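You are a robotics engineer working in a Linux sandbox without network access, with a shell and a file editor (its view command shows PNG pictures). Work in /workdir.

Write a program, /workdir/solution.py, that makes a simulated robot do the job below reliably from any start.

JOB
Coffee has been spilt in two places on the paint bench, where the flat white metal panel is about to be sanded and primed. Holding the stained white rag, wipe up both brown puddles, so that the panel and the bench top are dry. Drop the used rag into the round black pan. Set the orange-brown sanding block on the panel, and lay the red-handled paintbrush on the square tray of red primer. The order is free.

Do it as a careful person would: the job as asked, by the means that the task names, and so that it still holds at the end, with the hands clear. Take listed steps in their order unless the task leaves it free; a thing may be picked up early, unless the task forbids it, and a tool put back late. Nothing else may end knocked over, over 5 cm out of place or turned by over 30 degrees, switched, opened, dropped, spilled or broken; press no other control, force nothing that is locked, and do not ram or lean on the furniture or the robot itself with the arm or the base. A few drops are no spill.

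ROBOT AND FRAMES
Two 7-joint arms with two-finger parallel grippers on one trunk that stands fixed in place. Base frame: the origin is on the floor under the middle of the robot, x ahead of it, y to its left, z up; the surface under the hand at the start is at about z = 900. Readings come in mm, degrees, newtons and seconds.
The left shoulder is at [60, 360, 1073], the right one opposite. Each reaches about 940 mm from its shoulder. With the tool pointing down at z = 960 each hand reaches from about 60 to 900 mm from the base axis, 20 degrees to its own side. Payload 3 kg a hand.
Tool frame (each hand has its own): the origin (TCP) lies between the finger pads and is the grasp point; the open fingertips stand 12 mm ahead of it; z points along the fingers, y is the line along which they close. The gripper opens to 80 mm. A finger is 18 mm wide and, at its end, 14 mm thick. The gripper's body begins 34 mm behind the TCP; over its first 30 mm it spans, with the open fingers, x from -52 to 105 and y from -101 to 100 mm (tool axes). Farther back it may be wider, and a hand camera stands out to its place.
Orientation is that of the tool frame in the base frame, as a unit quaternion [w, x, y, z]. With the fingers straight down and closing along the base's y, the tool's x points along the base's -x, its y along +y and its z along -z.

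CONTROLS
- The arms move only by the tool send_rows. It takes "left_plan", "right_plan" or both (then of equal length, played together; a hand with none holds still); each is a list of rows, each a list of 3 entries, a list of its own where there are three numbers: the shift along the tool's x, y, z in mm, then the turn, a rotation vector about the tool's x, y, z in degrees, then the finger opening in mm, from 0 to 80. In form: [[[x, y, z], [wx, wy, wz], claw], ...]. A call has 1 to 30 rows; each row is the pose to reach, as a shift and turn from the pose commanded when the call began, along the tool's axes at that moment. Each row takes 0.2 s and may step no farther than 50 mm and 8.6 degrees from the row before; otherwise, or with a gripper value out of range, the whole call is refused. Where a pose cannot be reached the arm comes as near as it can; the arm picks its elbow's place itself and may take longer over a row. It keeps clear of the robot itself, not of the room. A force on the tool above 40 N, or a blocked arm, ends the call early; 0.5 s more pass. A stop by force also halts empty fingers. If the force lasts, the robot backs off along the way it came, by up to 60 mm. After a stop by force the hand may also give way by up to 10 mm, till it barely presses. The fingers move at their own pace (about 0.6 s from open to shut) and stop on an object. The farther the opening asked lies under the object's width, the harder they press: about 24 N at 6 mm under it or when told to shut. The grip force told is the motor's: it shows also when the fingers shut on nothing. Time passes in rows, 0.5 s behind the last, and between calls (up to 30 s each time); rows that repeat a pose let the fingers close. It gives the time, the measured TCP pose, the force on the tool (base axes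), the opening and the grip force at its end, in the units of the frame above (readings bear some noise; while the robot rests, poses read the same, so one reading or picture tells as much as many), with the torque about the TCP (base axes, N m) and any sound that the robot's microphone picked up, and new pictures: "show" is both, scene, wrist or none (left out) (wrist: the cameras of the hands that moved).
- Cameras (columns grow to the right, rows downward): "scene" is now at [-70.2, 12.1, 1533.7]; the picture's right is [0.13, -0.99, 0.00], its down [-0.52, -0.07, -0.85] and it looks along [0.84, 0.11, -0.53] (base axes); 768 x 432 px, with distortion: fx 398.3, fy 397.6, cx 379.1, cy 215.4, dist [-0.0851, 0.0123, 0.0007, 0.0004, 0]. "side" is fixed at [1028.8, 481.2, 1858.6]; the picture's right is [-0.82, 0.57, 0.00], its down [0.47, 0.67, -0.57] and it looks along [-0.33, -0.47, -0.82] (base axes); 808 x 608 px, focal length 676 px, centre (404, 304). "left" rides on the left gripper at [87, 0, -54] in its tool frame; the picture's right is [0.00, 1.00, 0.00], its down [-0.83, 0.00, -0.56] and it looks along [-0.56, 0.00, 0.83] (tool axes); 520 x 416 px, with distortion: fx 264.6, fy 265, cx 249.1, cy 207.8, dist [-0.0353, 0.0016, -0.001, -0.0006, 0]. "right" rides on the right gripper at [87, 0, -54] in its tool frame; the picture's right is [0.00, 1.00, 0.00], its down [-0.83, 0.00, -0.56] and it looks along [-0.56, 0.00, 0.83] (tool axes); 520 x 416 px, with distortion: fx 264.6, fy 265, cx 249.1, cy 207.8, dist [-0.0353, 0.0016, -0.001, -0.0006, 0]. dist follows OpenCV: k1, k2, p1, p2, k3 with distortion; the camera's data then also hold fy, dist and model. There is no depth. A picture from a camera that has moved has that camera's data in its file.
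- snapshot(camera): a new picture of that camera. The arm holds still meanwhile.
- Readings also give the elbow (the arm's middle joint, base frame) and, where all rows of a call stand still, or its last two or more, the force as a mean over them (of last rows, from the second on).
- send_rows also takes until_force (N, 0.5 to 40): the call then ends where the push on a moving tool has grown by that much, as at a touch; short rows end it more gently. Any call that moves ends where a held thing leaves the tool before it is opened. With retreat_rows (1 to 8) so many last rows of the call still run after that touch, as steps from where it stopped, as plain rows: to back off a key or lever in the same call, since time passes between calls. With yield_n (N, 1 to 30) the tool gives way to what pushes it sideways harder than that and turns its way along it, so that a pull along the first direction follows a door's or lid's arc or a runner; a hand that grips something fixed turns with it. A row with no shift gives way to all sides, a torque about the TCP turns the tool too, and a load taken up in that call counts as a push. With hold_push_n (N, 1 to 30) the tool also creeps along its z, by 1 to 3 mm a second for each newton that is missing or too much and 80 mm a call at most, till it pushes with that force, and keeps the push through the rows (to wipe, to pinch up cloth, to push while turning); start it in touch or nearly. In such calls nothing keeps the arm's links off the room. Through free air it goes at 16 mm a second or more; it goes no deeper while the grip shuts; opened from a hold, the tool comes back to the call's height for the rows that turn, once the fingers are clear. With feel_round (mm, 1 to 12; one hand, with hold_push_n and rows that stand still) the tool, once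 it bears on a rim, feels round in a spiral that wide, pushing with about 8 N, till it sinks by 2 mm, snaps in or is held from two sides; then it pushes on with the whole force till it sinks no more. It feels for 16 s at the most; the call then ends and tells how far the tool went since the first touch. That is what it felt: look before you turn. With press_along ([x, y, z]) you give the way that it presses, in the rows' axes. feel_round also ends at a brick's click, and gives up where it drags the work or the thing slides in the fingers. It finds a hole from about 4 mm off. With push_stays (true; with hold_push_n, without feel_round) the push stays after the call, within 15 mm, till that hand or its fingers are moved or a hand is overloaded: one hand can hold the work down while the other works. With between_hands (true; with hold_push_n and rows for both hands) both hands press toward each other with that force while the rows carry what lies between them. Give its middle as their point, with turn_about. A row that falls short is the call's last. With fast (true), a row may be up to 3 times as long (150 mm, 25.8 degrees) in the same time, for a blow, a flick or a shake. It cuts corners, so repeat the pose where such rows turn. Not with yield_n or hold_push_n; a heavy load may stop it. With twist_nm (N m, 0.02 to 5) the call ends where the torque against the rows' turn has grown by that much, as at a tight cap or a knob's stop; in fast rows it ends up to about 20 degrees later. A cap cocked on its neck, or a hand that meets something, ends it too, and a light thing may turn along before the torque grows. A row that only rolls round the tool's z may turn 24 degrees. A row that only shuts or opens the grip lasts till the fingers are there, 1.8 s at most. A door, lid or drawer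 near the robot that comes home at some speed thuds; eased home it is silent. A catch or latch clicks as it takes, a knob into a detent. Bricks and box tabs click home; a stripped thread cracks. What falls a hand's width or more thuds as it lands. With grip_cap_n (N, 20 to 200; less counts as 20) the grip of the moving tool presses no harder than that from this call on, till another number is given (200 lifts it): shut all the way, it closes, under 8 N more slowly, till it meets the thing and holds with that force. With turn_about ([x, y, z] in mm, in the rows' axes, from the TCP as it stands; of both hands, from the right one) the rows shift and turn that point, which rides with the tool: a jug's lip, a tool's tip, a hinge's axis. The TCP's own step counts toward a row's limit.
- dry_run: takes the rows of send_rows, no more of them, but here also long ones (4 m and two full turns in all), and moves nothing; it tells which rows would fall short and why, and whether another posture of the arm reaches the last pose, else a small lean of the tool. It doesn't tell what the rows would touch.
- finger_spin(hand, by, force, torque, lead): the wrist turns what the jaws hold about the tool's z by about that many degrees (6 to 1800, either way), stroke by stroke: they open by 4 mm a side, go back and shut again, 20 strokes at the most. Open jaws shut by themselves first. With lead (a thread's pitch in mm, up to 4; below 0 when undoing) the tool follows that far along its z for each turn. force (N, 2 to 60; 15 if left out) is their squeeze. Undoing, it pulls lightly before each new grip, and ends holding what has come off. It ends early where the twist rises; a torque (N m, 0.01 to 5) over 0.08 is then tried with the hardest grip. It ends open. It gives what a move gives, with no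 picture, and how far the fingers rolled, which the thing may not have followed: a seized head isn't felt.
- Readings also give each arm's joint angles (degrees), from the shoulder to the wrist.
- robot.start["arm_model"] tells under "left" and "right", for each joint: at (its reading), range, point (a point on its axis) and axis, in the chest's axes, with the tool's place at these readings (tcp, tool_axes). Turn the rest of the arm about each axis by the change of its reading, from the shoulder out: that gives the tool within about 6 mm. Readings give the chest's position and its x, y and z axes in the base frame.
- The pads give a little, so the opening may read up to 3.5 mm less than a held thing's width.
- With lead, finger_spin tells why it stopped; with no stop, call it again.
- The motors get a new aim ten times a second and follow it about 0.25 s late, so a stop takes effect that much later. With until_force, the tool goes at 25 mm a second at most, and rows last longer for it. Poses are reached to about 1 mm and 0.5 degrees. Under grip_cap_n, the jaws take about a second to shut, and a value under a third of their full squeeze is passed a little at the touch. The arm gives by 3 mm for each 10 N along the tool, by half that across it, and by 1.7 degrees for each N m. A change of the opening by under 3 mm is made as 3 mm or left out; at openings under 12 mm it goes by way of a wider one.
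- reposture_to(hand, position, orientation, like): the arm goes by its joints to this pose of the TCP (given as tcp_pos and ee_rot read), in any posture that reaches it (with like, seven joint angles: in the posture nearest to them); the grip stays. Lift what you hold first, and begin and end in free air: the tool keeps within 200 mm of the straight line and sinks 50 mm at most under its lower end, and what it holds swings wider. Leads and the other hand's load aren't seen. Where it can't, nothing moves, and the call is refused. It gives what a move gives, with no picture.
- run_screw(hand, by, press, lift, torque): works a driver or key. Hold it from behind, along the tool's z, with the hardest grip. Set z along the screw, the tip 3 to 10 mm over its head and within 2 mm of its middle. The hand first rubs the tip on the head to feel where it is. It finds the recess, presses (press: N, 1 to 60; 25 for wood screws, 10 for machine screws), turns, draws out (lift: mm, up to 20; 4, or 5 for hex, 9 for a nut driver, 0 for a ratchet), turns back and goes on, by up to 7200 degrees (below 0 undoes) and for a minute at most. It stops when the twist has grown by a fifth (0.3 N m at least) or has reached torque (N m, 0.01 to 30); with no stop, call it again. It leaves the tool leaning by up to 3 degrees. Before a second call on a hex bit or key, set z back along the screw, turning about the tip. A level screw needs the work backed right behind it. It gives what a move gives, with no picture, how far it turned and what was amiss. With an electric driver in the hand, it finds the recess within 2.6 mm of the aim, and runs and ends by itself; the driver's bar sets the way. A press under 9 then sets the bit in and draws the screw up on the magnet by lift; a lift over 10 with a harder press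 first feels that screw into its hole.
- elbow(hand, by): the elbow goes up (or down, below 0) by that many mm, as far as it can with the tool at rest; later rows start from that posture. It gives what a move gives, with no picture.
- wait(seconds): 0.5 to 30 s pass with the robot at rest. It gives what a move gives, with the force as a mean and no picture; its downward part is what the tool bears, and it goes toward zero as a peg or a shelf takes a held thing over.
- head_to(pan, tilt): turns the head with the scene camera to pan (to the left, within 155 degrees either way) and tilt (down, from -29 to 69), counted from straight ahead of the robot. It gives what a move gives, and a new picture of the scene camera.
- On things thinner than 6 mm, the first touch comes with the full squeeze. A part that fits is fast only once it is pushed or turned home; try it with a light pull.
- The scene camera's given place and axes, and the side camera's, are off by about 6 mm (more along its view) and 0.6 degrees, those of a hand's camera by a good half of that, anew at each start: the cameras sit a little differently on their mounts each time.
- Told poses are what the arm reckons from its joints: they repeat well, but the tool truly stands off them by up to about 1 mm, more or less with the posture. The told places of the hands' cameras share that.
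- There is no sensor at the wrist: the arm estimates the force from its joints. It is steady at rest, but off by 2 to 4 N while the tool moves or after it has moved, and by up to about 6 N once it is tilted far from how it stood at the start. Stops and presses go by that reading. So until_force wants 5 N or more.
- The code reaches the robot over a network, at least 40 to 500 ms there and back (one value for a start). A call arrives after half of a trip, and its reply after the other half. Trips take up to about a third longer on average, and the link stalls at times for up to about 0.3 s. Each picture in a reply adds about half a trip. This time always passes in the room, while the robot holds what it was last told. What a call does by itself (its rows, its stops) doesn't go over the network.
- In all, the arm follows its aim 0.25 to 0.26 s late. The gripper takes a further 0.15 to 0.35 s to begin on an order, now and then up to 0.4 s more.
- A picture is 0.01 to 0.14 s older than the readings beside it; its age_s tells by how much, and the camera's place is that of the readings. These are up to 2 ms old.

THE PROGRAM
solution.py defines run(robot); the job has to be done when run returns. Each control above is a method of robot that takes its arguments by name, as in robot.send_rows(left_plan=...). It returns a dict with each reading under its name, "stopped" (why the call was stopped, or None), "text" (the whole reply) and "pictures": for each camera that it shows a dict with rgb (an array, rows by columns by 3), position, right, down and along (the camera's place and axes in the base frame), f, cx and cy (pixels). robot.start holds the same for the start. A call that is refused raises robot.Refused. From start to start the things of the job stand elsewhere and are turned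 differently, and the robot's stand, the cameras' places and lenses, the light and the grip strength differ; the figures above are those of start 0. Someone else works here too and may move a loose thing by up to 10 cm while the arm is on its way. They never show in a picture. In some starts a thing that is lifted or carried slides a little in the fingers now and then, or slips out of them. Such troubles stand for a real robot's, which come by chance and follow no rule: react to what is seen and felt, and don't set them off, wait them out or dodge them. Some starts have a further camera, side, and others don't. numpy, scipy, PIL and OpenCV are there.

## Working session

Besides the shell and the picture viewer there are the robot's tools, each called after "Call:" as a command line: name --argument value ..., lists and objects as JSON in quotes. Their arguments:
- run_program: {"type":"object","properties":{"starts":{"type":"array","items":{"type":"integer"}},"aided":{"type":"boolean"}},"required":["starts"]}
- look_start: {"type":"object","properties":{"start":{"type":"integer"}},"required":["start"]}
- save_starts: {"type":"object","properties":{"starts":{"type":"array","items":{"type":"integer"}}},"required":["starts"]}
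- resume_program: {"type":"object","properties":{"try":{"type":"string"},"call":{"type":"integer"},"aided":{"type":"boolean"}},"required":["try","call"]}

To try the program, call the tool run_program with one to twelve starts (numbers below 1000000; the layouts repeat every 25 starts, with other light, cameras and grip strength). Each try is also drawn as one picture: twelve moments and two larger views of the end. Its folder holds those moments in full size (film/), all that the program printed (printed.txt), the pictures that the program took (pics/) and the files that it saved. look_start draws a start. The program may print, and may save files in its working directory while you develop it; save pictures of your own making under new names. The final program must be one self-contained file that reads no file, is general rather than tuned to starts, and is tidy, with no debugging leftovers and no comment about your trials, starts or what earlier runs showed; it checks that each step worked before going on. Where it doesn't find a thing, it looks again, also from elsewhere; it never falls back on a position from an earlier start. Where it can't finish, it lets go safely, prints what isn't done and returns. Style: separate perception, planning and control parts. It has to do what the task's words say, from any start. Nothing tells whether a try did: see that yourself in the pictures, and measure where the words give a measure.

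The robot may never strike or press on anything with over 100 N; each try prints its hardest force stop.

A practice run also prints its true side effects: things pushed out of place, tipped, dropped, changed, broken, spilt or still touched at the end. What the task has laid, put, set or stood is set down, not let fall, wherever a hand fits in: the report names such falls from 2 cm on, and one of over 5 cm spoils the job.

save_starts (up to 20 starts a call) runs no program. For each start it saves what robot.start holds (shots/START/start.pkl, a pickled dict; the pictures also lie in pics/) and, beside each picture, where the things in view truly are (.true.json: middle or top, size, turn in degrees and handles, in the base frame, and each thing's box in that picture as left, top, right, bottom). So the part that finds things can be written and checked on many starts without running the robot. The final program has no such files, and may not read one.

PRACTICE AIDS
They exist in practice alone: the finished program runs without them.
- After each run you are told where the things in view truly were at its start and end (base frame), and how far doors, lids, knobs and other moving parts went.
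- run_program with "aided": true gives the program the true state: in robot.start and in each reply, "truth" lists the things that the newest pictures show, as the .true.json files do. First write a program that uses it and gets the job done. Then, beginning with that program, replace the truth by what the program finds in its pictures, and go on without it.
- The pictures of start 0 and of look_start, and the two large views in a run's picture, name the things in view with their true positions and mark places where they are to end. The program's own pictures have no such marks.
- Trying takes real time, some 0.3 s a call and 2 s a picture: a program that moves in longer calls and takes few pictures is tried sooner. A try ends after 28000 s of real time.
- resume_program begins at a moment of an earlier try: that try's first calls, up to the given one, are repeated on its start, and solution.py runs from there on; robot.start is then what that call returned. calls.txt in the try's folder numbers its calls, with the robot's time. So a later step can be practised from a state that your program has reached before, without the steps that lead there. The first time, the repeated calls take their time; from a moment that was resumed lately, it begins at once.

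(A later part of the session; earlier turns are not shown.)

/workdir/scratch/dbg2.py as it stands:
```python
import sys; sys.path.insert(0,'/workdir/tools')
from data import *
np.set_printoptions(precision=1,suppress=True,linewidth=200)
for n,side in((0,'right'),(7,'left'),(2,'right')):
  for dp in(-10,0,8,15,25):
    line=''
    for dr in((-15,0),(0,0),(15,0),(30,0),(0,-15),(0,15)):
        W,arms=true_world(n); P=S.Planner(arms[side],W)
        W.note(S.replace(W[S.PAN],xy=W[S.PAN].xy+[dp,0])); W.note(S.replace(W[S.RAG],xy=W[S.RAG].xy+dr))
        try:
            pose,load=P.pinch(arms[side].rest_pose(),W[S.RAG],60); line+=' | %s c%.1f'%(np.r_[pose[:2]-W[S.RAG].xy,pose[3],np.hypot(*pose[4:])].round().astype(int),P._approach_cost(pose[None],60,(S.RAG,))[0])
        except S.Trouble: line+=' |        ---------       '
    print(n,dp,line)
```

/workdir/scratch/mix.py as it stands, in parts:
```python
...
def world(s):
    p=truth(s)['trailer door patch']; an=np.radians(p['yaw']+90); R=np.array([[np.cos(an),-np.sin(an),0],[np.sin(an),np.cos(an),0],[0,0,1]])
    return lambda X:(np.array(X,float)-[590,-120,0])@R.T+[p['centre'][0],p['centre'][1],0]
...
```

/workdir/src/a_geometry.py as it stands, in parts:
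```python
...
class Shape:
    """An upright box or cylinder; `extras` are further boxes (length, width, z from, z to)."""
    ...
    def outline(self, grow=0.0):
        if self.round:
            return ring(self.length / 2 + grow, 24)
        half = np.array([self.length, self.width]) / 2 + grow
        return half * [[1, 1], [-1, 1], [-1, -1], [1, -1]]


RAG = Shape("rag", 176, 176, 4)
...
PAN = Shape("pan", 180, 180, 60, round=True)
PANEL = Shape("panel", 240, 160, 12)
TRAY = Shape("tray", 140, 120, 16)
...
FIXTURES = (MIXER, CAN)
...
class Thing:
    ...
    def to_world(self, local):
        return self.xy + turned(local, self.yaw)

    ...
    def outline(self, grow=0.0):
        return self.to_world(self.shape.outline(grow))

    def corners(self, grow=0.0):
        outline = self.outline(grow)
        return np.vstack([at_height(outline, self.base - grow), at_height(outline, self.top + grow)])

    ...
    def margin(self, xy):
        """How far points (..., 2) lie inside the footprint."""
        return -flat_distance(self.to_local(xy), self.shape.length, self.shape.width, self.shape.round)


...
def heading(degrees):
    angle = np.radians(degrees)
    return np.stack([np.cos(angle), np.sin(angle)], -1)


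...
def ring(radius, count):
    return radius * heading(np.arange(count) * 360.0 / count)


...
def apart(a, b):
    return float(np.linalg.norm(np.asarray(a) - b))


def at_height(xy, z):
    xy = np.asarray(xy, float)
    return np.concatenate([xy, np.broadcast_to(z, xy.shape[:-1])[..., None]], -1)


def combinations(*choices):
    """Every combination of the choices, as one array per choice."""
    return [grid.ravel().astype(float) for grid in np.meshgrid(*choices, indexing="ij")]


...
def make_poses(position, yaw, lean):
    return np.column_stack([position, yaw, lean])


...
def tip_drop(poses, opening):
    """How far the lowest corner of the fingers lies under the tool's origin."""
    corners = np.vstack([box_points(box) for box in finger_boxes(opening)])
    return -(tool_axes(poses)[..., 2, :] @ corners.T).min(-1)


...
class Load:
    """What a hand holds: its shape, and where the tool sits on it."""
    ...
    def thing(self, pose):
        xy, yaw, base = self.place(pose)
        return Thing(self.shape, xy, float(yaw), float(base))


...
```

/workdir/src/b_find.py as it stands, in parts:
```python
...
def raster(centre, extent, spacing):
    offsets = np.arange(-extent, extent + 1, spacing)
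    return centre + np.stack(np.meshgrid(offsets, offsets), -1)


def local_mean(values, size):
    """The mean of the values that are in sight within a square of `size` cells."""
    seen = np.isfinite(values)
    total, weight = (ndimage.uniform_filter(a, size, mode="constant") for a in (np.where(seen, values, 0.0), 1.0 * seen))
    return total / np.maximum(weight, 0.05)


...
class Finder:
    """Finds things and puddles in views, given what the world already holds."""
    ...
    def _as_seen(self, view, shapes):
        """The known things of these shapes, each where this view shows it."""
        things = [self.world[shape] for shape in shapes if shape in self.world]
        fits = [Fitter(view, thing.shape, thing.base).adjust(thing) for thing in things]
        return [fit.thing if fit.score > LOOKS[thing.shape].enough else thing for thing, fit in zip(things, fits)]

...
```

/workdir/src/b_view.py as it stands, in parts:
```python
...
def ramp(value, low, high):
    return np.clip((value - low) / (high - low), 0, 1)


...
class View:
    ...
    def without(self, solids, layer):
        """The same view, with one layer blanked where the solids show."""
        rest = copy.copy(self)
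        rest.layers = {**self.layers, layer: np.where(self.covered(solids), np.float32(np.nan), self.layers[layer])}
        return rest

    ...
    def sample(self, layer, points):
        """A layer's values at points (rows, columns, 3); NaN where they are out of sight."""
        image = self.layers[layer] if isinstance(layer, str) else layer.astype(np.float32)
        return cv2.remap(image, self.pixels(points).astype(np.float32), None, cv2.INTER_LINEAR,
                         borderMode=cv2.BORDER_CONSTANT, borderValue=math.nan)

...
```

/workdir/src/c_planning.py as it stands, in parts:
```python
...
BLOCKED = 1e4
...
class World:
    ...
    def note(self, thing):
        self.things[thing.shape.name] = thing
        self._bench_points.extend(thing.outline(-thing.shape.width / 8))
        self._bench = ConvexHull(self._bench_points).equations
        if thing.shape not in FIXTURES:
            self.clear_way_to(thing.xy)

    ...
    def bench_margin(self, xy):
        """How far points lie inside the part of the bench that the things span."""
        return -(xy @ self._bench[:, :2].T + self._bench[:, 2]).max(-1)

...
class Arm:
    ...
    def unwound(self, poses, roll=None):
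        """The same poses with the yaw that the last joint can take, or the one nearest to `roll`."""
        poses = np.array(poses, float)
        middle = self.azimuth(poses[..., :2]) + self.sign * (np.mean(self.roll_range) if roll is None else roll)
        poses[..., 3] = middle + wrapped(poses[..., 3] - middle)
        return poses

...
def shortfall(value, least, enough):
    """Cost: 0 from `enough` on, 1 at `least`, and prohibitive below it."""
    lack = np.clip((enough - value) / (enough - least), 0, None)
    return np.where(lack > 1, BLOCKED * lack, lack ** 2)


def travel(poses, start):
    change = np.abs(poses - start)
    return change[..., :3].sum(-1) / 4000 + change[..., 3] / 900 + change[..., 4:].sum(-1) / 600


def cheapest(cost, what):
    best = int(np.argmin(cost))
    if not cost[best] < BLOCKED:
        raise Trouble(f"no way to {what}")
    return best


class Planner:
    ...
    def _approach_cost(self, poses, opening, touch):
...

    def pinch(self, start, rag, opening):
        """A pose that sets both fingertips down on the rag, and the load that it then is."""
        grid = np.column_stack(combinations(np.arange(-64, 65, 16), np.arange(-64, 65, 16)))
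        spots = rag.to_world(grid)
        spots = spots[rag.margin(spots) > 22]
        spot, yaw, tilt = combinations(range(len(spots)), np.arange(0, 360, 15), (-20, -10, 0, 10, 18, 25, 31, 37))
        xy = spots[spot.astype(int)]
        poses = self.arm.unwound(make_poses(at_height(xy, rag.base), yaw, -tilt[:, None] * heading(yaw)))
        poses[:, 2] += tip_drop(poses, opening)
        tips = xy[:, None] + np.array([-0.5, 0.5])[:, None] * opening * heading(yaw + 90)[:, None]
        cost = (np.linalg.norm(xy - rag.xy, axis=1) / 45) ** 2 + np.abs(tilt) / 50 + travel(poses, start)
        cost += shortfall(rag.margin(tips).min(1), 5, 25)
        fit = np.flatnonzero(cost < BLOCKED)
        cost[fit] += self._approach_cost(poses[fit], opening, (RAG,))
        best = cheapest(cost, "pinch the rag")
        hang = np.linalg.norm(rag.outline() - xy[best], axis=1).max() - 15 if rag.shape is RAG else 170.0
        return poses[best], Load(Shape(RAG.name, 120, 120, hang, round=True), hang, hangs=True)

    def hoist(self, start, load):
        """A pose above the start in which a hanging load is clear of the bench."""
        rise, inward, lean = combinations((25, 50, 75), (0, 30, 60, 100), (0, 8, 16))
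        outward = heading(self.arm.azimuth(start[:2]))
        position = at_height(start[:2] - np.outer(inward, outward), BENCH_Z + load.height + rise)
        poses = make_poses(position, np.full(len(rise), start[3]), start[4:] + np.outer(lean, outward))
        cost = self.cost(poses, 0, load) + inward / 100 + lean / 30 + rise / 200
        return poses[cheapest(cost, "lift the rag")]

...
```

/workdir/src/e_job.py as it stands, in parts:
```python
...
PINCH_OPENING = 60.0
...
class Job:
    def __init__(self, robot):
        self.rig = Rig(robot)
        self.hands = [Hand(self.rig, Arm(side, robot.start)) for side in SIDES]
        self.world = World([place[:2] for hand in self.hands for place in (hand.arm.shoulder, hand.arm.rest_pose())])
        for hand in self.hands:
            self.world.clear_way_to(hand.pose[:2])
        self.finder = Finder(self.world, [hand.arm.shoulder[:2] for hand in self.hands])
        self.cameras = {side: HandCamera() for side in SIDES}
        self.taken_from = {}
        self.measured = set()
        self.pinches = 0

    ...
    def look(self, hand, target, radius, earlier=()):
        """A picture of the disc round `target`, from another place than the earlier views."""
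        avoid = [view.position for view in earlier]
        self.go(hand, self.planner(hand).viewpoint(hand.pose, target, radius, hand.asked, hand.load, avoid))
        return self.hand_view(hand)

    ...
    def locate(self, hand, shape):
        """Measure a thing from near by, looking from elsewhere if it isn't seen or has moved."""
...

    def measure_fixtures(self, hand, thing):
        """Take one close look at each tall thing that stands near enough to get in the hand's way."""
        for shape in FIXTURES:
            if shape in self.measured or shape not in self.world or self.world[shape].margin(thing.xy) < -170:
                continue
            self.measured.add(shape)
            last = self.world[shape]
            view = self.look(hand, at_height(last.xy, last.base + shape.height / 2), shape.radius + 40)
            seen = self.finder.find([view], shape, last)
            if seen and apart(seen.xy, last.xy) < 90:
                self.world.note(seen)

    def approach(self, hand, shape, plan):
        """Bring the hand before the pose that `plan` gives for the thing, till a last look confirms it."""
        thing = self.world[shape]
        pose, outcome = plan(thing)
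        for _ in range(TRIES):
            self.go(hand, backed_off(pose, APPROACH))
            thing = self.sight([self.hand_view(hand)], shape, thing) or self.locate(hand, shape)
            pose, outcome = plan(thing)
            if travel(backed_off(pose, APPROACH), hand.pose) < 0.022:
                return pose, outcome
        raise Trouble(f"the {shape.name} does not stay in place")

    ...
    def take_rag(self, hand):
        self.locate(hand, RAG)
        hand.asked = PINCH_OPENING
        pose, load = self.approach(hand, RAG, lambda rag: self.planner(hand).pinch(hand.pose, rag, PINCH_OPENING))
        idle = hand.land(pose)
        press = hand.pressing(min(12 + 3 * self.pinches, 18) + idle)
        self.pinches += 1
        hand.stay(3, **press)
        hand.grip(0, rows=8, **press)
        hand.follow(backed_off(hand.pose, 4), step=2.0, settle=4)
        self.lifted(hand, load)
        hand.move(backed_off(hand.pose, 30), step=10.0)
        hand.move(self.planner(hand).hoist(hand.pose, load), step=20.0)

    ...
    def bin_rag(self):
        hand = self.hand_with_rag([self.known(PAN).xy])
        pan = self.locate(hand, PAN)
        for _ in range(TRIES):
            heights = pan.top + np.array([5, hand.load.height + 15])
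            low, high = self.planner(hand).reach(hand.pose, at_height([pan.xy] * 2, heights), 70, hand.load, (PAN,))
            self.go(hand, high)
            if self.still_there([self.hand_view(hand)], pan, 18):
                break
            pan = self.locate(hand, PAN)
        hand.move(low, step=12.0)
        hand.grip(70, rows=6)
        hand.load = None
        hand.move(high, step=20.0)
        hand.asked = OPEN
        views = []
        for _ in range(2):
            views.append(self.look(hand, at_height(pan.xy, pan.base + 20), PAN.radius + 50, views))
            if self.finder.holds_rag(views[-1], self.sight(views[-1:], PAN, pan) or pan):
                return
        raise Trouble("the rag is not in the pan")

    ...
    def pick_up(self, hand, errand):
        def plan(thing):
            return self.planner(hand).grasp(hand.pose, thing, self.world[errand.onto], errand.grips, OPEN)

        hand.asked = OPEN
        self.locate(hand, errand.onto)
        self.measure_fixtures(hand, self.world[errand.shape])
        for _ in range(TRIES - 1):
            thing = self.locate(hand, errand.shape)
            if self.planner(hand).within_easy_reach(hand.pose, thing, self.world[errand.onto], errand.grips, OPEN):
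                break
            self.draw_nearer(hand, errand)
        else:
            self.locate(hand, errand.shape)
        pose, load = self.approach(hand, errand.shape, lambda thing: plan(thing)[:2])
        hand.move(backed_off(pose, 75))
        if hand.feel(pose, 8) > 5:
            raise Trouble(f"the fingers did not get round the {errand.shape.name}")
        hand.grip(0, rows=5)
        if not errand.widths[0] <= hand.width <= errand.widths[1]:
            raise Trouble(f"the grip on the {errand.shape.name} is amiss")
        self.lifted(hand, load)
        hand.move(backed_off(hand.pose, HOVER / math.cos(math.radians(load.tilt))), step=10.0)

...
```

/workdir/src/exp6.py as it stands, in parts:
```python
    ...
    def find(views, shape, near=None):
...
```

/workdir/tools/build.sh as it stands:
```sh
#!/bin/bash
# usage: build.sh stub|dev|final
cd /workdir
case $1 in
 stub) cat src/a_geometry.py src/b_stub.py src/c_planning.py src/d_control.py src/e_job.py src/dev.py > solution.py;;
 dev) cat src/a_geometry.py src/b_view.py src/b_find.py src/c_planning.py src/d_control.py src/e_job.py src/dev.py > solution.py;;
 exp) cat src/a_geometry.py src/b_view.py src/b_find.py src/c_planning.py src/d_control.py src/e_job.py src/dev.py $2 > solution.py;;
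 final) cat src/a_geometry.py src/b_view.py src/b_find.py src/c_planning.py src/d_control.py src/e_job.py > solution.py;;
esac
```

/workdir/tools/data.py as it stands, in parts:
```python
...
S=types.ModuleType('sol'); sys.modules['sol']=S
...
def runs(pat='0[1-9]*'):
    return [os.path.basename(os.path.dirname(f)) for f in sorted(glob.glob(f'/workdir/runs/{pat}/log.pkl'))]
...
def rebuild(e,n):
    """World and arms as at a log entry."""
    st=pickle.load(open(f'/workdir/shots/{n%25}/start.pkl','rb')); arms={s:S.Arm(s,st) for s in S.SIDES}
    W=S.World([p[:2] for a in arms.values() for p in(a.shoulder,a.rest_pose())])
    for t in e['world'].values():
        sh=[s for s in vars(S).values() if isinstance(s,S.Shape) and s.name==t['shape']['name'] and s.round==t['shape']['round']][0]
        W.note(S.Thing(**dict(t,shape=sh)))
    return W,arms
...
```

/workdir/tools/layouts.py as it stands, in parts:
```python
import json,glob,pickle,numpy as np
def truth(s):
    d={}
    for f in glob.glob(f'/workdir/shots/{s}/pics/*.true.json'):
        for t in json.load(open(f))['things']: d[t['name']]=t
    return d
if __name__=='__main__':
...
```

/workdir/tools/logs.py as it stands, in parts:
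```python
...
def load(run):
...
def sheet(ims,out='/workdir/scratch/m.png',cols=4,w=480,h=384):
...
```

View /workdir/scratch/m.png

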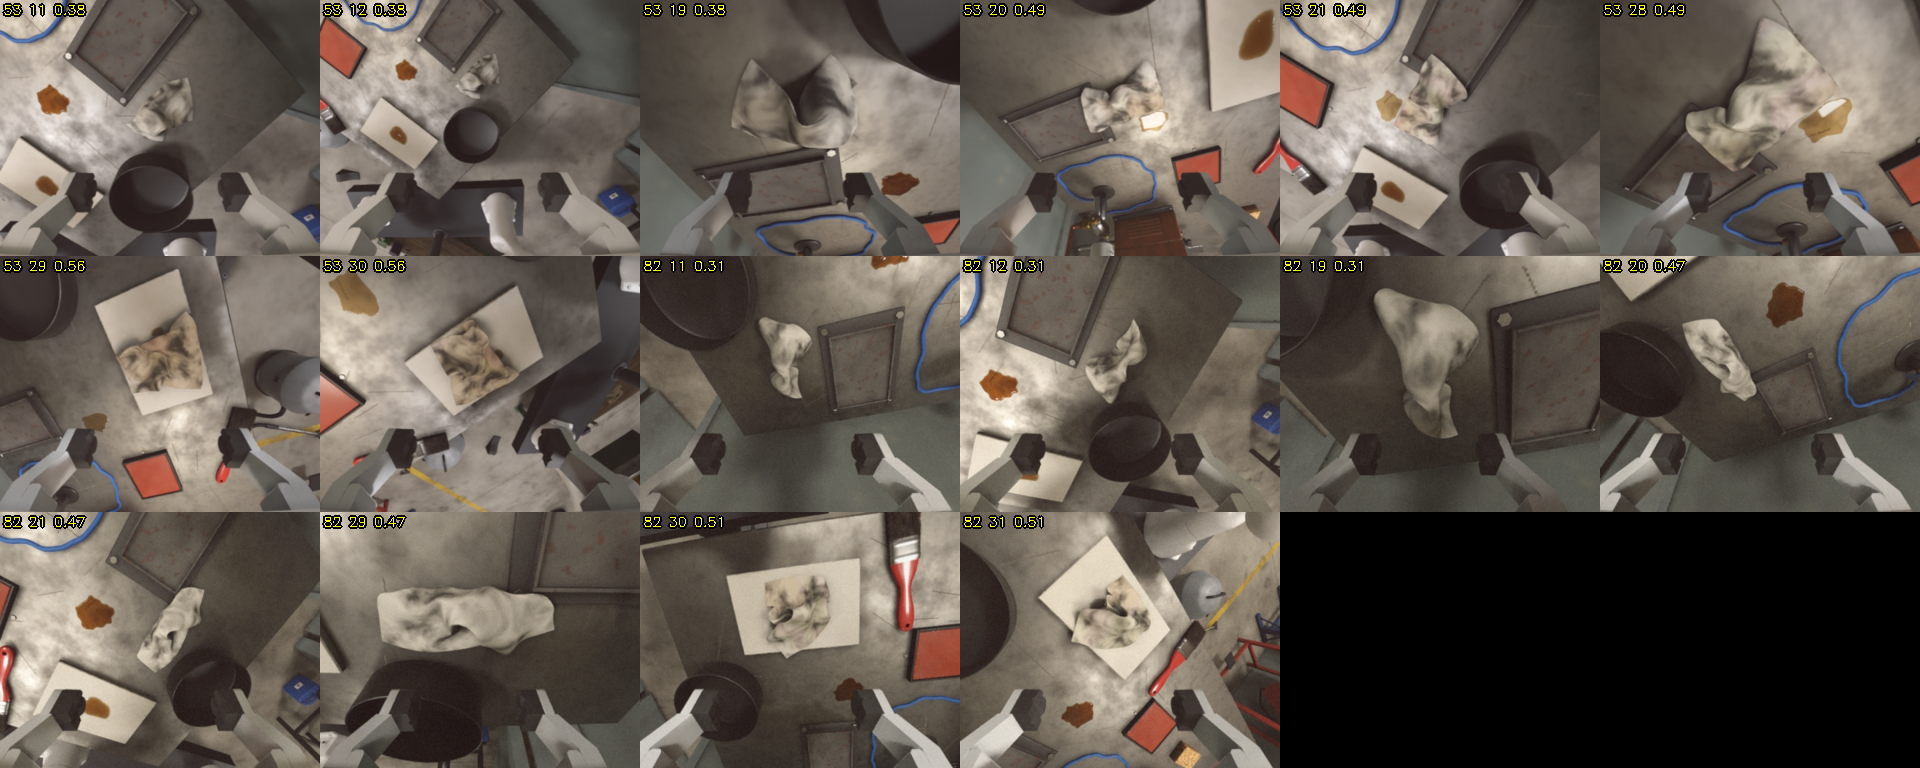

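```bash
cd /workdir; export OMP_NUM_THREADS=1; cat > tools/ed.py <<'EOF'
def edit(p,*pairs):
    s=open('/workdir/'+p).read()
    for a,b in pairs:
        assert s.count(a)==1,(p,a,s.count(a))
        s=s.replace(a,b)
    open('/workdir/'+p,'w').write(s)
def between(p,start,end,new):
    s=open('/workdir/'+p).read(); assert s.count(start)==1,(start,s.count(start))
    a=s.index(start); b=s.index(end,a+1) if end else len(s)
    open('/workdir/'+p,'w').write(s[:a]+new+s[b:])
EOF
PYTHONPATH=tools python - <<'EOF'
from ed import *
between('src/c_planning.py','    def pinch(self','    def hoist','''    def pinch(self, start, rag, opening):
        """A pose that sets both fingertips down on the rag, and the load that it then is."""
        spots = rag.to_world(np.column_stack(combinations(np.arange(-72, 73, 12), np.arange(-72, 73, 12))))
        spots = spots[rag.margin(spots) > 12]
        spot, yaw, tilt = combinations(range(len(spots)), np.arange(0, 360, 10), (-20, -10, 0, 10, 18, 25, 30, 34, 38))
        xy = spots[spot.astype(int)]
        poses = self.arm.unwound(make_poses(at_height(xy, rag.base), yaw, -tilt[:, None] * heading(yaw)))
        poses[:, 2] += tip_drop(poses, opening)
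        tips = xy[:, None] + np.array([-0.5, 0.5])[:, None] * opening * heading(yaw + 90)[:, None]
        demerit = (np.linalg.norm(xy - rag.xy, axis=1) / 45) ** 2 + np.abs(tilt) / 50 + travel(poses, start)
        demerit += 3 * shortfall(rag.margin(tips).min(1), -10, 25)
        cost = np.full(len(poses), np.inf)
        for batch in np.array_split(np.argsort(demerit), len(poses) // 500):
            if demerit[batch[0]] < min(cost.min(), BLOCKED):
                cost[batch] = demerit[batch] + self._approach_cost(poses[batch], opening, (RAG, PANEL, TRAY))
        best = cheapest(cost, "pinch the rag")
        hang = np.linalg.norm(rag.outline() - xy[best], axis=1).max() - 15 if rag.shape is RAG else 170.0
        return poses[best], Load(Shape(RAG.name, 120, 120, hang, round=True), hang, hangs=True)

''')
between('src/e_job.py','    def measure_fixtures','    def approach','''    def measure_obstacles(self, hand, thing):
        """Take a close look at each tall thing that stands near enough to get in the hand's way."""
        for last in [self.world[shape] for shape in (PAN, *FIXTURES) if shape in self.world]:
            if last.margin(thing.xy) > -170:
                middle = at_height(last.xy, (last.base + last.top) / 2)
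                seen = self.finder.find([self.look(hand, middle, last.shape.radius + 40)], last.shape, last)
                if seen and (seen.shape is PAN or apart(seen.xy, last.xy) < 90):
                    self.world.note(seen)

''')
edit('src/e_job.py',('        self.measured = set()\n',''),('self.measure_fixtures(','self.measure_obstacles('),
('''        self.locate(hand, RAG)
        hand.asked = PINCH_OPENING''','''        self.measure_obstacles(hand, self.world[RAG])
        self.locate(hand, RAG)
        hand.asked = PINCH_OPENING'''),
('np.array([5, hand.load.height + 15])','np.array([5, hand.load.height + 50])'))
EOF
time python scratch/dbg2.py | head -5
sed -i 's/sites = .*/sites = [(930, -200, 30), (790, -20, -100), (600, -130, 120), (520, 20, 40), (690, -120, 30), (720, 110, 100), (860, -60, 60), (830, -235, 80)]/' src/exp6.py; tools/build.sh exp src/exp6.py
```

```text
0 -10  | [-26   7 170  30] c0.5 | [-38   5 170  34] c0.5 | [-49   3 170  34] c0.6 | [-61   1 180  30] c0.8 | [-26   7 190  30] c0.9 | [-38   5 180  30] c0.5
0 0  | [-14  10 170  34] c0.9 | [-26   7 170  34] c1.1 | [-38   5 170  34] c1.3 | [-63  12 170  34] c0.7 | [-28  19 170  34] c0.9 | [-40  17 180  30] c0.5
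0 8  | [-14  10 170  34] c1.1 | [-26   7 170  34] c1.2 | [-38   5 170  34] c1.3 | [-54  26 180  34] c1.8 | [-30  31 180  30] c1.8 | [-24  -4 170  34] c1.3
0 15  | [-18  33 180  30] c1.2 | [-30  31 180  34] c1.4 | [-42  29 180  34] c1.6 | [-54  26 180  34] c1.8 | [-33  43 180  30] c1.6 | [-28  19 180  34] c1.6
0 25  | [-23  57 190  30] c1.0 | [-35  54 190  30] c1.2 |        ---------        | [-56  38 180  34] c1.7 |        ---------        | [-44  40 190  30] c1.2
real	0m29.854s
user	0m28.759s
sys	0m0.420s
```

Call:
run_program --starts '[51,54,62]' --aided true

```text
start 51: the program ran to its end; ended at 602 s after 261 calls; force stops 0; side effects: white rag was laid on the spill, not wiped over it; picture: runs/014_start51/film.png
truly, at the start (base frame, mm): shop rag middle [970.0, -251.0, 901.0], its own corners [[867.0, -179.0, 901.0], [900.0, -353.0, 901.0], [1070.0, -318.0, 903.0], [1042.0, -150.0, 901.0]], 100% lying open; oil drain pan middle [770.0, -310.0, 930.0], turned 90.0 degrees; sanding block middle [648.0, 377.0, 915.0], turned 42.0 degrees; trailer door patch middle [590.0, -120.0, 906.0], turned -90.0 degrees; paint brush middle [487.0, 281.0, 908.0], turned 83.0 degrees; primer tray middle [710.0, 180.0, 908.0], turned 90.0 degrees; paint mixer lid middle [907.0, 480.0, 1157.0], turned to -0.0 degrees (shut 0.0, open 100.0)
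truly, at the end (base frame, mm): shop rag middle [831.0, -229.0, 935.0], its own corners [[775.0, -233.0, 922.0], [837.0, -257.0, 913.0], [862.0, -211.0, 901.0], [873.0, -170.0, 901.0]], 28% lying open; oil drain pan middle [770.0, -310.0, 930.0], turned 90.0 degrees; sanding block middle [648.0, 377.0, 915.0], turned 42.0 degrees; trailer door patch middle [585.0, -110.0, 906.0], turned -91.0 degrees; paint brush middle [487.0, 281.0, 908.0], turned 83.0 degrees; primer tray middle [710.0, 180.0, 908.0], turned 90.0 degrees
truly, parts that move: paint mixer lid turns from 0 (shut) to 100 (open) degrees: -0 at the start, -0 to -0 on the way, -0 at the end; spray gun trigger turns from 0 (shut) to 22 (open) degrees: -0 at the start, -0 to -0 on the way, -0 at the end; paint mixer timer dial turns from 0 (shut) to 180 (open) degrees: 0 at the start, 0 to 0 on the way, 0 at the end
held 2.1 135.1465950329876
  [moved] None  shop rag [ 970. -251.  901.] [ 953. -206.  918.]
dropped at (930, -200, 30) believed [ 935.4 -205.3] [953.0, -206.0, 918.0] 0.38
held 15.9 170.0
  [moved] None  shop rag [ 953. -206.  918.] [819. -29. 916.]
dropped at (790, -20, -100) believed [796.6 -23.2] [819.0, -29.0, 916.0] 0.37
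held 4.5 170.0
  [moved] None  shop rag [819. -29. 916.] [ 601. -112.  924.]
dropped at (600, -130, 120) believed [ 606.3 -131. ] [601.0, -112.0, 924.0] 0.36
held 3.4 170.0
  [moved] None  shop rag [ 601. -112.  924.] [514.  18. 914.]
dropped at (520, 20, 40) believed [527.7  19.6] [514.0, 18.0, 914.0] 0.27
held 7.2 170.0
  [moved] None  shop rag [514.  18. 914.] [ 702. -116.  911.]
dropped at (690, -120, 30) believed [ 696.4 -122.7] [702.0, -116.0, 911.0] 0.4
held 2.2 170.0
  [moved] None  shop rag [ 702. -116.  911.] [740. 123. 922.]
dropped at (720, 110, 100) believed [729.1 107.7] [740.0, 123.0, 922.0] 0.42
held 2.3 170.0
  [moved] None  shop rag [740. 123. 922.] [870. -60. 917.]
dropped at (860, -60, 60) believed [867.6 -64.3] [870.0, -60.0, 917.0] 0.32
held 4.5 170.0
  [moved] None  shop rag [870. -60. 917.] [ 831. -229.  935.]
dropped at (830, -235, 80) believed [ 835.3 -239.2] [831.0, -229.0, 935.0] 0.28

start 54: the program ran to its end; ended at 652 s after 255 calls; force stops 1, the hardest at 44 N; side effects: white rag was laid on the spill, not wiped over it; picture: runs/014_start54/film.png
truly, at the start (base frame, mm): shop rag middle [685.0, -333.0, 901.0], its own corners [[663.0, -210.0, 901.0], [563.0, -356.0, 901.0], [708.0, -452.0, 903.0], [807.0, -313.0, 901.0]], 100% lying open; oil drain pan middle [502.0, -233.0, 930.0], turned 45.0 degrees; sanding block middle [886.0, 460.0, 915.0], turned -2.0 degrees; trailer door patch middle [509.0, 28.0, 906.0], turned -135.0 degrees; paint brush middle [710.0, 341.0, 908.0], turned -118.0 degrees; primer tray middle [806.0, 156.0, 908.0], turned 45.0 degrees
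truly, at the end (base frame, mm): shop rag middle [607.0, -205.0, 931.0], its own corners [[577.0, -185.0, 961.0], [572.0, -218.0, 934.0], [641.0, -232.0, 901.0], [662.0, -181.0, 901.0]], 35% lying open; oil drain pan middle [502.0, -233.0, 930.0], turned 45.0 degrees; sanding block middle [886.0, 460.0, 915.0], turned -2.0 degrees; trailer door patch middle [513.0, 20.0, 906.0], turned -136.0 degrees; paint brush middle [710.0, 341.0, 908.0], turned -118.0 degrees; primer tray middle [806.0, 156.0, 908.0], turned 45.0 degrees
truly, parts that move: spray gun trigger turns from 0 (shut) to 22 (open) degrees: -0 at the start, -0 to -0 on the way, -0 at the end; paint mixer lid turns from 0 (shut) to 100 (open) degrees: -0 at the start, -0 to -0 on the way, -0 at the end; paint mixer timer dial turns from 0 (shut) to 180 (open) degrees: 0 at the start, 0 to 0 on the way, 0 at the end
held 2.1 109.45079348883243
  [moved] None  shop rag [ 685. -333.  901.] [ 691. -252.  921.]
dropped at (930, -200, 30) believed [ 699.  -252.9] [691.0, -252.0, 921.0] 0.34
held 3.4 170.0
  [moved] None  shop rag [ 691. -252.  921.] [748. -13. 923.]
dropped at (790, -20, -100) believed [728.2 -26.2] [748.0, -13.0, 923.0] 0.32
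held 4.2 170.0
  [moved] None  shop rag [748. -13. 923.] [506.  22. 930.]
dropped at (600, -130, 120) believed [514.9  30.4] [506.0, 22.0, 930.0] 0.28
held 4.0 170.0
  [moved] None  shop rag [506.  22. 930.] [559. 194. 914.]
dropped at (520, 20, 40) believed [565.2 193.4] [559.0, 194.0, 914.0] 0.32
held 4.6 170.0
  [moved] None  shop rag [559. 194. 914.] [586. -39. 920.]
dropped at (690, -120, 30) believed [585.8 -26.3] [586.0, -39.0, 920.0] 0.26
held 5.1 170.0
  [moved] None  shop rag [586. -39. 920.] [781. 142. 927.]
dropped at (720, 110, 100) believed [770.8 114.5] [781.0, 142.0, 927.0] 0.33
held 5.9 170.0
  [moved] None  shop rag [781. 142. 927.] [ 731. -124.  911.]
dropped at (860, -60, 60) believed [ 749.  -104.4] [731.0, -124.0, 911.0] 0.43
  [stop] 610.0 stopped in row 1 (right hand): the force on the tool passed its limit at 44 N (the readings are from after the stop); the commanded pose is now the me
held 13.5 170.0
  [moved] None  shop rag [ 731. -124.  911.] [ 607. -205.  931.]
dropped at (830, -235, 80) believed [ 603.3 -206.2] [607.0, -205.0, 931.0] 0.35

start 62: the program ran to its end; ended at 505 s after 229 calls; force stops 0; side effects: white rag was laid on the spill, not wiped over it; picture: runs/014_start62/film.png
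truly, at the start (base frame, mm): shop rag middle [756.0, -333.0, 901.0], its own corners [[734.0, -210.0, 901.0], [634.0, -356.0, 901.0], [779.0, -452.0, 903.0], [878.0, -314.0, 901.0]], 100% lying open; oil drain pan middle [573.0, -233.0, 930.0], turned 45.0 degrees; sanding block middle [904.0, 485.0, 915.0], turned 94.0 degrees; trailer door patch middle [580.0, 28.0, 906.0], turned -135.0 degrees; paint brush middle [721.0, 237.0, 908.0], turned -89.0 degrees; primer tray middle [877.0, 155.0, 908.0], turned 45.0 degrees
truly, at the end (base frame, mm): shop rag middle [667.0, -246.0, 936.0], its own corners [[665.0, -209.0, 901.0], [650.0, -226.0, 948.0], [642.0, -301.0, 901.0], [726.0, -201.0, 901.0]], 30% lying open; oil drain pan middle [573.0, -233.0, 930.0], turned 45.0 degrees; sanding block middle [904.0, 485.0, 915.0], turned 94.0 degrees; trailer door patch middle [594.0, 21.0, 906.0], turned -135.0 degrees; paint brush middle [721.0, 237.0, 908.0], turned -89.0 degrees; primer tray middle [877.0, 155.0, 908.0], turned 45.0 degrees
truly, parts that move: spray gun trigger turns from 0 (shut) to 22 (open) degrees: -0 at the start, -0 to -0 on the way, -0 at the end
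held 2.5 109.45079348883243
  [moved] None  shop rag [ 756. -333.  901.] [ 749. -272.  923.]
dropped at (930, -200, 30) believed [ 759.4 -275. ] [749.0, -272.0, 923.0] 0.33
held 3.0 170.0
  [moved] None  shop rag [ 749. -272.  923.] [772. -28. 917.]
dropped at (790, -20, -100) believed [789.7 -49.2] [772.0, -28.0, 917.0] 0.37
held 3.3 170.0
  [moved] None  shop rag [772. -28. 917.] [574.  14. 924.]
dropped at (600, -130, 120) believed [577.3   8.1] [574.0, 15.0, 924.0] 0.44
held 2.5 170.0
  [moved] None  shop rag [574.  15. 924.] [627. 184. 913.]
dropped at (520, 20, 40) believed [628.  170.6] [627.0, 184.0, 913.0] 0.38
held 3.6 170.0
  [moved] None  shop rag [627. 184. 913.] [640. -61. 914.]
  [moved] None  trailer door patch [580.  28. 906.] [584.  46. 906.]
dropped at (690, -120, 30) believed [648.5 -48.4] [640.0, -61.0, 914.0] 0.26
held 3.8 170.0
Trouble no way to reach there
held 3.8 170.0
  [moved] None  shop rag [640. -61. 914.] [ 818. -108.  914.]
  [moved] None  trailer door patch [584.  46. 906.] [594.  21. 906.]
dropped at (860, -60, 60) believed [ 809.5 -126.8] [818.0, -108.0, 914.0] 0.37
held 6.8 170.0
  [moved] None  shop rag [ 818. -108.  914.] [ 667. -246.  936.]
dropped at (830, -235, 80) believed [ 665.2 -229.2] [667.0, -246.0, 936.0] 0.3
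```

```bash
cd /workdir; export OMP_NUM_THREADS=1; cat > scratch/heap2.py <<'EOF'
import sys; sys.path.insert(0,'/workdir/tools')
from data import *
SH=[[60,360],[60,-360]]
def cases():
    for run in runs('01[34]*'):
        for i,e in enumerate(load(run)):
            t=e['truths'].get('shop rag')
            if t and t.get('lies_open',1)<.9 and not any(e['loads'].values()) and 'shop rag' in e['now'] and 'measure' not in e['tag']: yield run,i,e,np.array(t['centre'])
def maps(F,view,centre,extent,height):
    W=F.world
    things=F._as_seen(view,(S.TRAY,S.PAN,S.BLOCK,S.BRUSH,*S.FIXTURES)); 
    view=view.without([t.corners(4) for t in things],'light')
    xy=S.raster(centre,extent,4.); p=S.at_height(xy,height)
    light,brown,red=(view.sample(l,p) for l in('light','brown','red'))
    panel,=F._as_seen(view,[S.PANEL]); 
    at_top=view.position+(p-view.position)*(view.position[2]-panel.top)/(view.position[2]-height)
    light[np.abs(panel.margin(at_top[...,:2])+2)<8]=np.nan
    light[S.ndimage.binary_dilation(brown+red>0.3,iterations=2)]=np.nan
    light[W.bench_margin(xy)<-50]=np.nan
    fine,coarse=S.local_mean(light,2),S.local_mean(light,7)
    detail=np.where(np.isfinite(light),np.minimum(np.abs(fine-coarse),0.15),np.nan)
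    ev=np.nan_to_num(detail*S.ramp(coarse,-0.6,-0.2))
    return xy,light,ev,S.ndimage.gaussian_filter(ev,5.5)
if __name__=='__main__':
  ims=[]; import random; random.seed(int(sys.argv[1])); C=[c for c in cases() if c[2]['tag']=='' or 'locate' in c[2]['tag']]; print(len(C))
  for run,i,e,c in random.sample(C,24):
    W,_=rebuild(e,0); F=S.Finder(W,SH); v=view(e); xy,light,ev,sm=maps(F,v,c[:2],200,915.)
    a=np.nan_to_num((light+1.2)/1.8*255).clip(0,255); b=(sm/0.09*255).clip(0,255)
    k=np.unravel_index(sm.argmax(),sm.shape)
    im=cv2.cvtColor(np.hstack([a,b]).astype(np.uint8),cv2.COLOR_GRAY2BGR); cv2.circle(im,(int(k[1]),int(k[0])),2,(0,0,255),-1); cv2.circle(im,(50,50),1,(0,255,0),-1)
    ims.append((cv2.resize(im,None,fx=2.3,fy=2.3),f"{run[-2:]} {i} {sm.max():.3f} d{S.apart(xy[k],c[:2]):.0f}"))
  sheet(ims,cols=4,w=470,h=236)
EOF
python scratch/heap2.py 1
```

```text
93
```

View /workdir/scratch/m.png

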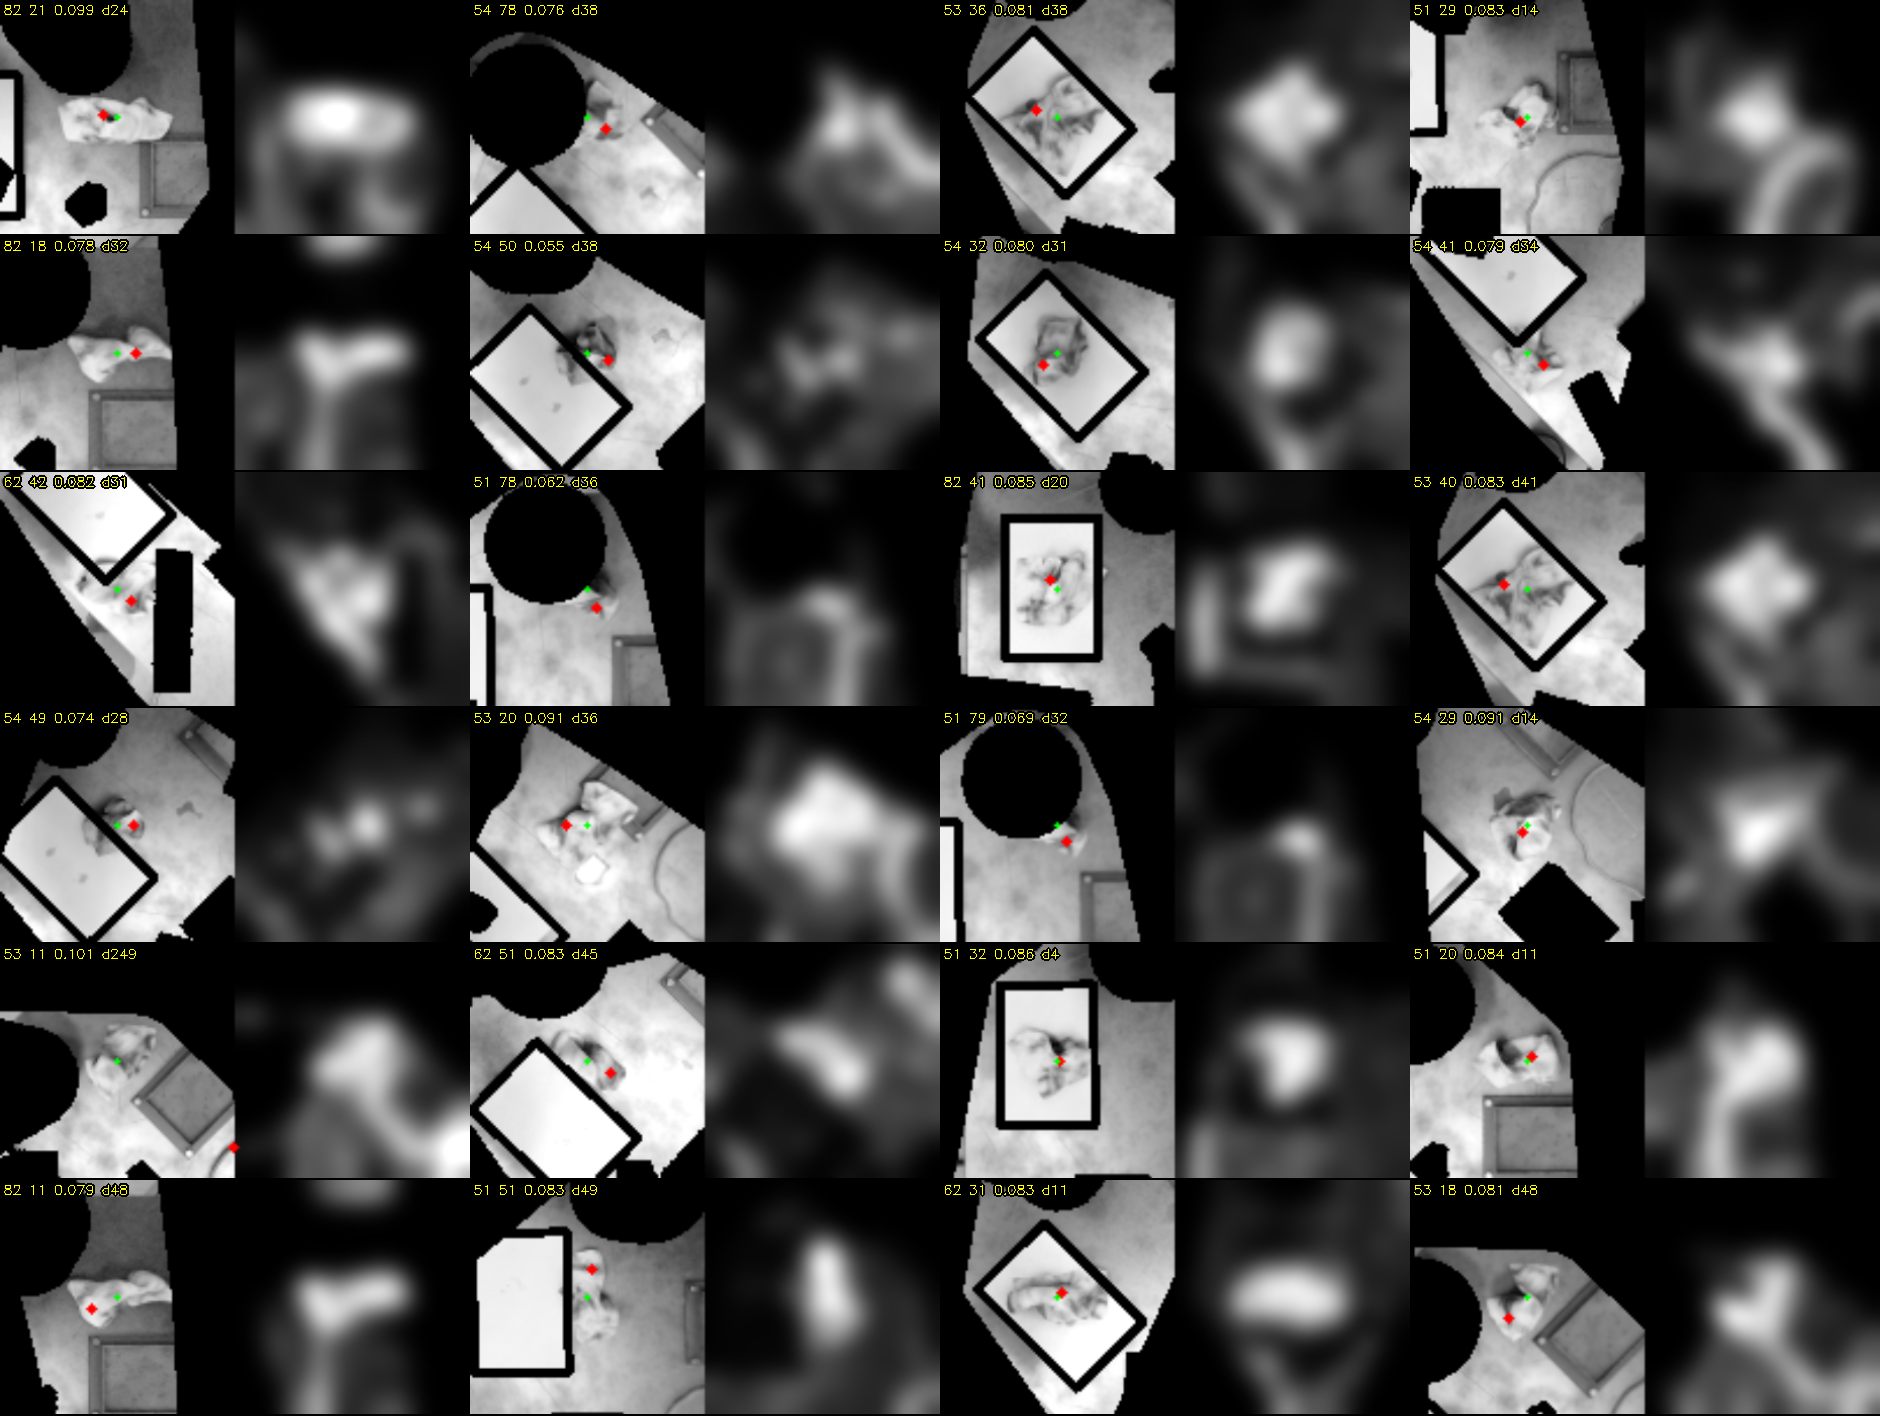

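```bash
cd /workdir; export OMP_NUM_THREADS=1; cat > scratch/heap3.py <<'EOF'
import sys; sys.path.insert(0,'/workdir/tools'); sys.path.insert(0,'/workdir/scratch')
from data import *
from heap2 import cases,SH
nd=S.ndimage
def maps(F,view,centre,extent,P):
    W=F.world
    things=F._as_seen(view,(S.TRAY,S.PAN,S.BLOCK,S.BRUSH,*S.FIXTURES)); 
    view=view.without([t.corners(4) for t in things],'light')
    xy=S.raster(centre,extent,4.); p=S.at_height(xy,920.)
    light,brown,red=(view.sample(l,p) for l in('light','brown','red'))
    light[nd.binary_dilation(brown+red>0.33,iterations=2)]=np.nan
    light[W.bench_margin(xy)<-50]=np.nan
    gy,gx=np.nan_to_num(np.gradient(np.where(np.isfinite(light),S.local_mean(light,2),np.nan)))
    m=np.hypot(gx,gy)+1e-9; w=S.ramp(m,P['lo'],P['hi'])*S.ramp(S.local_mean(light,7),-0.65,-0.3)
    z=w*((gx+1j*gy)/m)**2
    sm=lambda a,s:nd.gaussian_filter(a,s,mode='constant')
    ev=sm(w,P['s1'])-P['k']*np.abs(sm(z,P['s1']))
    return xy,light,sm(ev,P['s2'])
def pick(xy,sm,guess,P):
    biased=sm*np.exp(-(np.linalg.norm(xy-guess,axis=-1)/P['prior'])**2/2)
    k=np.unravel_index(biased.argmax(),sm.shape)
    lab,_=nd.label(sm>0.6*sm[k]); cells=(lab==lab[k])&(np.linalg.norm(xy-xy[k],axis=-1)<80)
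    w=sm[cells]-0.6*sm[k]
    return w@xy[cells]/w.sum(),sm[k]
if __name__=='__main__':
  rng=np.random.default_rng(0); D=[]
  for run,i,e,c in cases():
    W,_=rebuild(e,0); F=S.Finder(W,SH); v=view(e); th=F._as_seen(v,(S.TRAY,S.PAN,S.BLOCK,S.BRUSH,*S.FIXTURES))
    F._as_seen=lambda view,shapes,th=th:th
    vis=np.isfinite(v.sample('light',S.at_height(c[:2]+S.ring(40,12),920.)[None])).mean()
    if vis>.7: D.append((run,i,e['cam']=='scene' or 'survey' in e['tag'],F,v,c,c[:2]+rng.normal(0,25,2),'approach' in e['tag']))
  for P in [dict(lo=.02,hi=.07,s1=3,s2=4,k=1,prior=130),dict(lo=.02,hi=.07,s1=5,s2=3,k=1,prior=130),dict(lo=.03,hi=.1,s1=4,s2=4,k=1,prior=130),dict(lo=.015,hi=.05,s1=4,s2=4,k=1,prior=130),dict(lo=.02,hi=.07,s1=4,s2=4,k=.7,prior=130)]:
    R=[]
    for run,i,far,F,v,c,g,ap in D:
        xy,light,sm=maps(F,v,g,220,P); p,sc=pick(xy,sm,g,P); other=sm[np.linalg.norm(xy-c[:2],axis=-1)>130].max()
        R.append((far,ap,S.apart(p,c[:2]),sc,other))
    R=np.array(R); print(P)
    for name,m in(('near',(R[:,0]==0)&(R[:,1]==0)),('approach',R[:,1]==1),('far',R[:,0]==1)):
        print('   ',name,m.sum(),'err',np.percentile(R[m,2],[50,80,95,100]).round(),'score',np.percentile(R[m,3],[0,5,20,50]).round(2),'other',np.percentile(R[m,4],[50,80,95,100]).round(2),'wins',(R[m,3]>R[m,4]).mean().round(2))
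EOF
python scratch/heap3.py
```

```text
{'lo': 0.02, 'hi': 0.07, 's1': 3, 's2': 4, 'k': 1, 'prior': 130}
    near 93 err [15. 32. 52. 71.] score [0.3  0.42 0.53 0.61] other [0.33 0.41 0.46 0.48] wins 1.0
    approach 24 err [23. 45. 59. 79.] score [0.25 0.37 0.5  0.57] other [0.18 0.25 0.31 0.33] wins 1.0
    far 113 err [ 33.  59. 108. 151.] score [0.13 0.22 0.38 0.49] other [0.21 0.3  0.38 0.43] wins 0.94
{'lo': 0.02, 'hi': 0.07, 's1': 5, 's2': 3, 'k': 1, 'prior': 130}
    near 93 err [15. 37. 51. 83.] score [0.29 0.43 0.57 0.65] other [0.38 0.45 0.51 0.53] wins 0.98
    approach 24 err [26. 37. 60. 78.] score [0.31 0.39 0.54 0.62] other [0.2  0.27 0.31 0.38] wins 1.0
    far 113 err [ 38.  58. 115. 188.] score [0.15 0.25 0.41 0.52] other [0.27 0.34 0.41 0.49] wins 0.93
{'lo': 0.03, 'hi': 0.1, 's1': 4, 's2': 4, 'k': 1, 'prior': 130}
    near 93 err [16. 32. 52. 63.] score [0.2  0.33 0.44 0.53] other [0.23 0.29 0.34 0.39] wins 1.0
    approach 24 err [26. 42. 59. 79.] score [0.2  0.29 0.41 0.49] other [0.13 0.18 0.2  0.21] wins 1.0
    far 113 err [ 36.  58. 118. 188.] score [0.12 0.18 0.31 0.4 ] other [0.17 0.21 0.25 0.31] wins 0.96
{'lo': 0.015, 'hi': 0.05, 's1': 4, 's2': 4, 'k': 1, 'prior': 130}
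    near 93 err [ 15.  36.  53. 120.] score [0.34 0.49 0.6  0.69] other [0.45 0.53 0.57 0.59] wins 0.95
    approach 24 err [28. 39. 61. 77.] score [0.33 0.42 0.59 0.67] other [0.27 0.33 0.41 0.48] wins 1.0
    far 113 err [ 35.  62. 114. 160.] score [0.23 0.28 0.44 0.56] other [0.29 0.42 0.5  0.56] wins 0.93
{'lo': 0.02, 'hi': 0.07, 's1': 4, 's2': 4, 'k': 0.7, 'prior': 130}
    near 93 err [ 15.  32.  49. 126.] score [0.28 0.48 0.59 0.67] other [0.39 0.45 0.52 0.53] wins 0.98
    approach 24 err [23. 37. 61. 79.] score [0.3  0.4  0.56 0.64] other [0.22 0.31 0.36 0.4 ] wins 1.0
    far 113 err [ 33.  58. 119. 188.] score [0.16 0.28 0.44 0.56] other [0.27 0.36 0.42 0.5 ] wins 0.94
```

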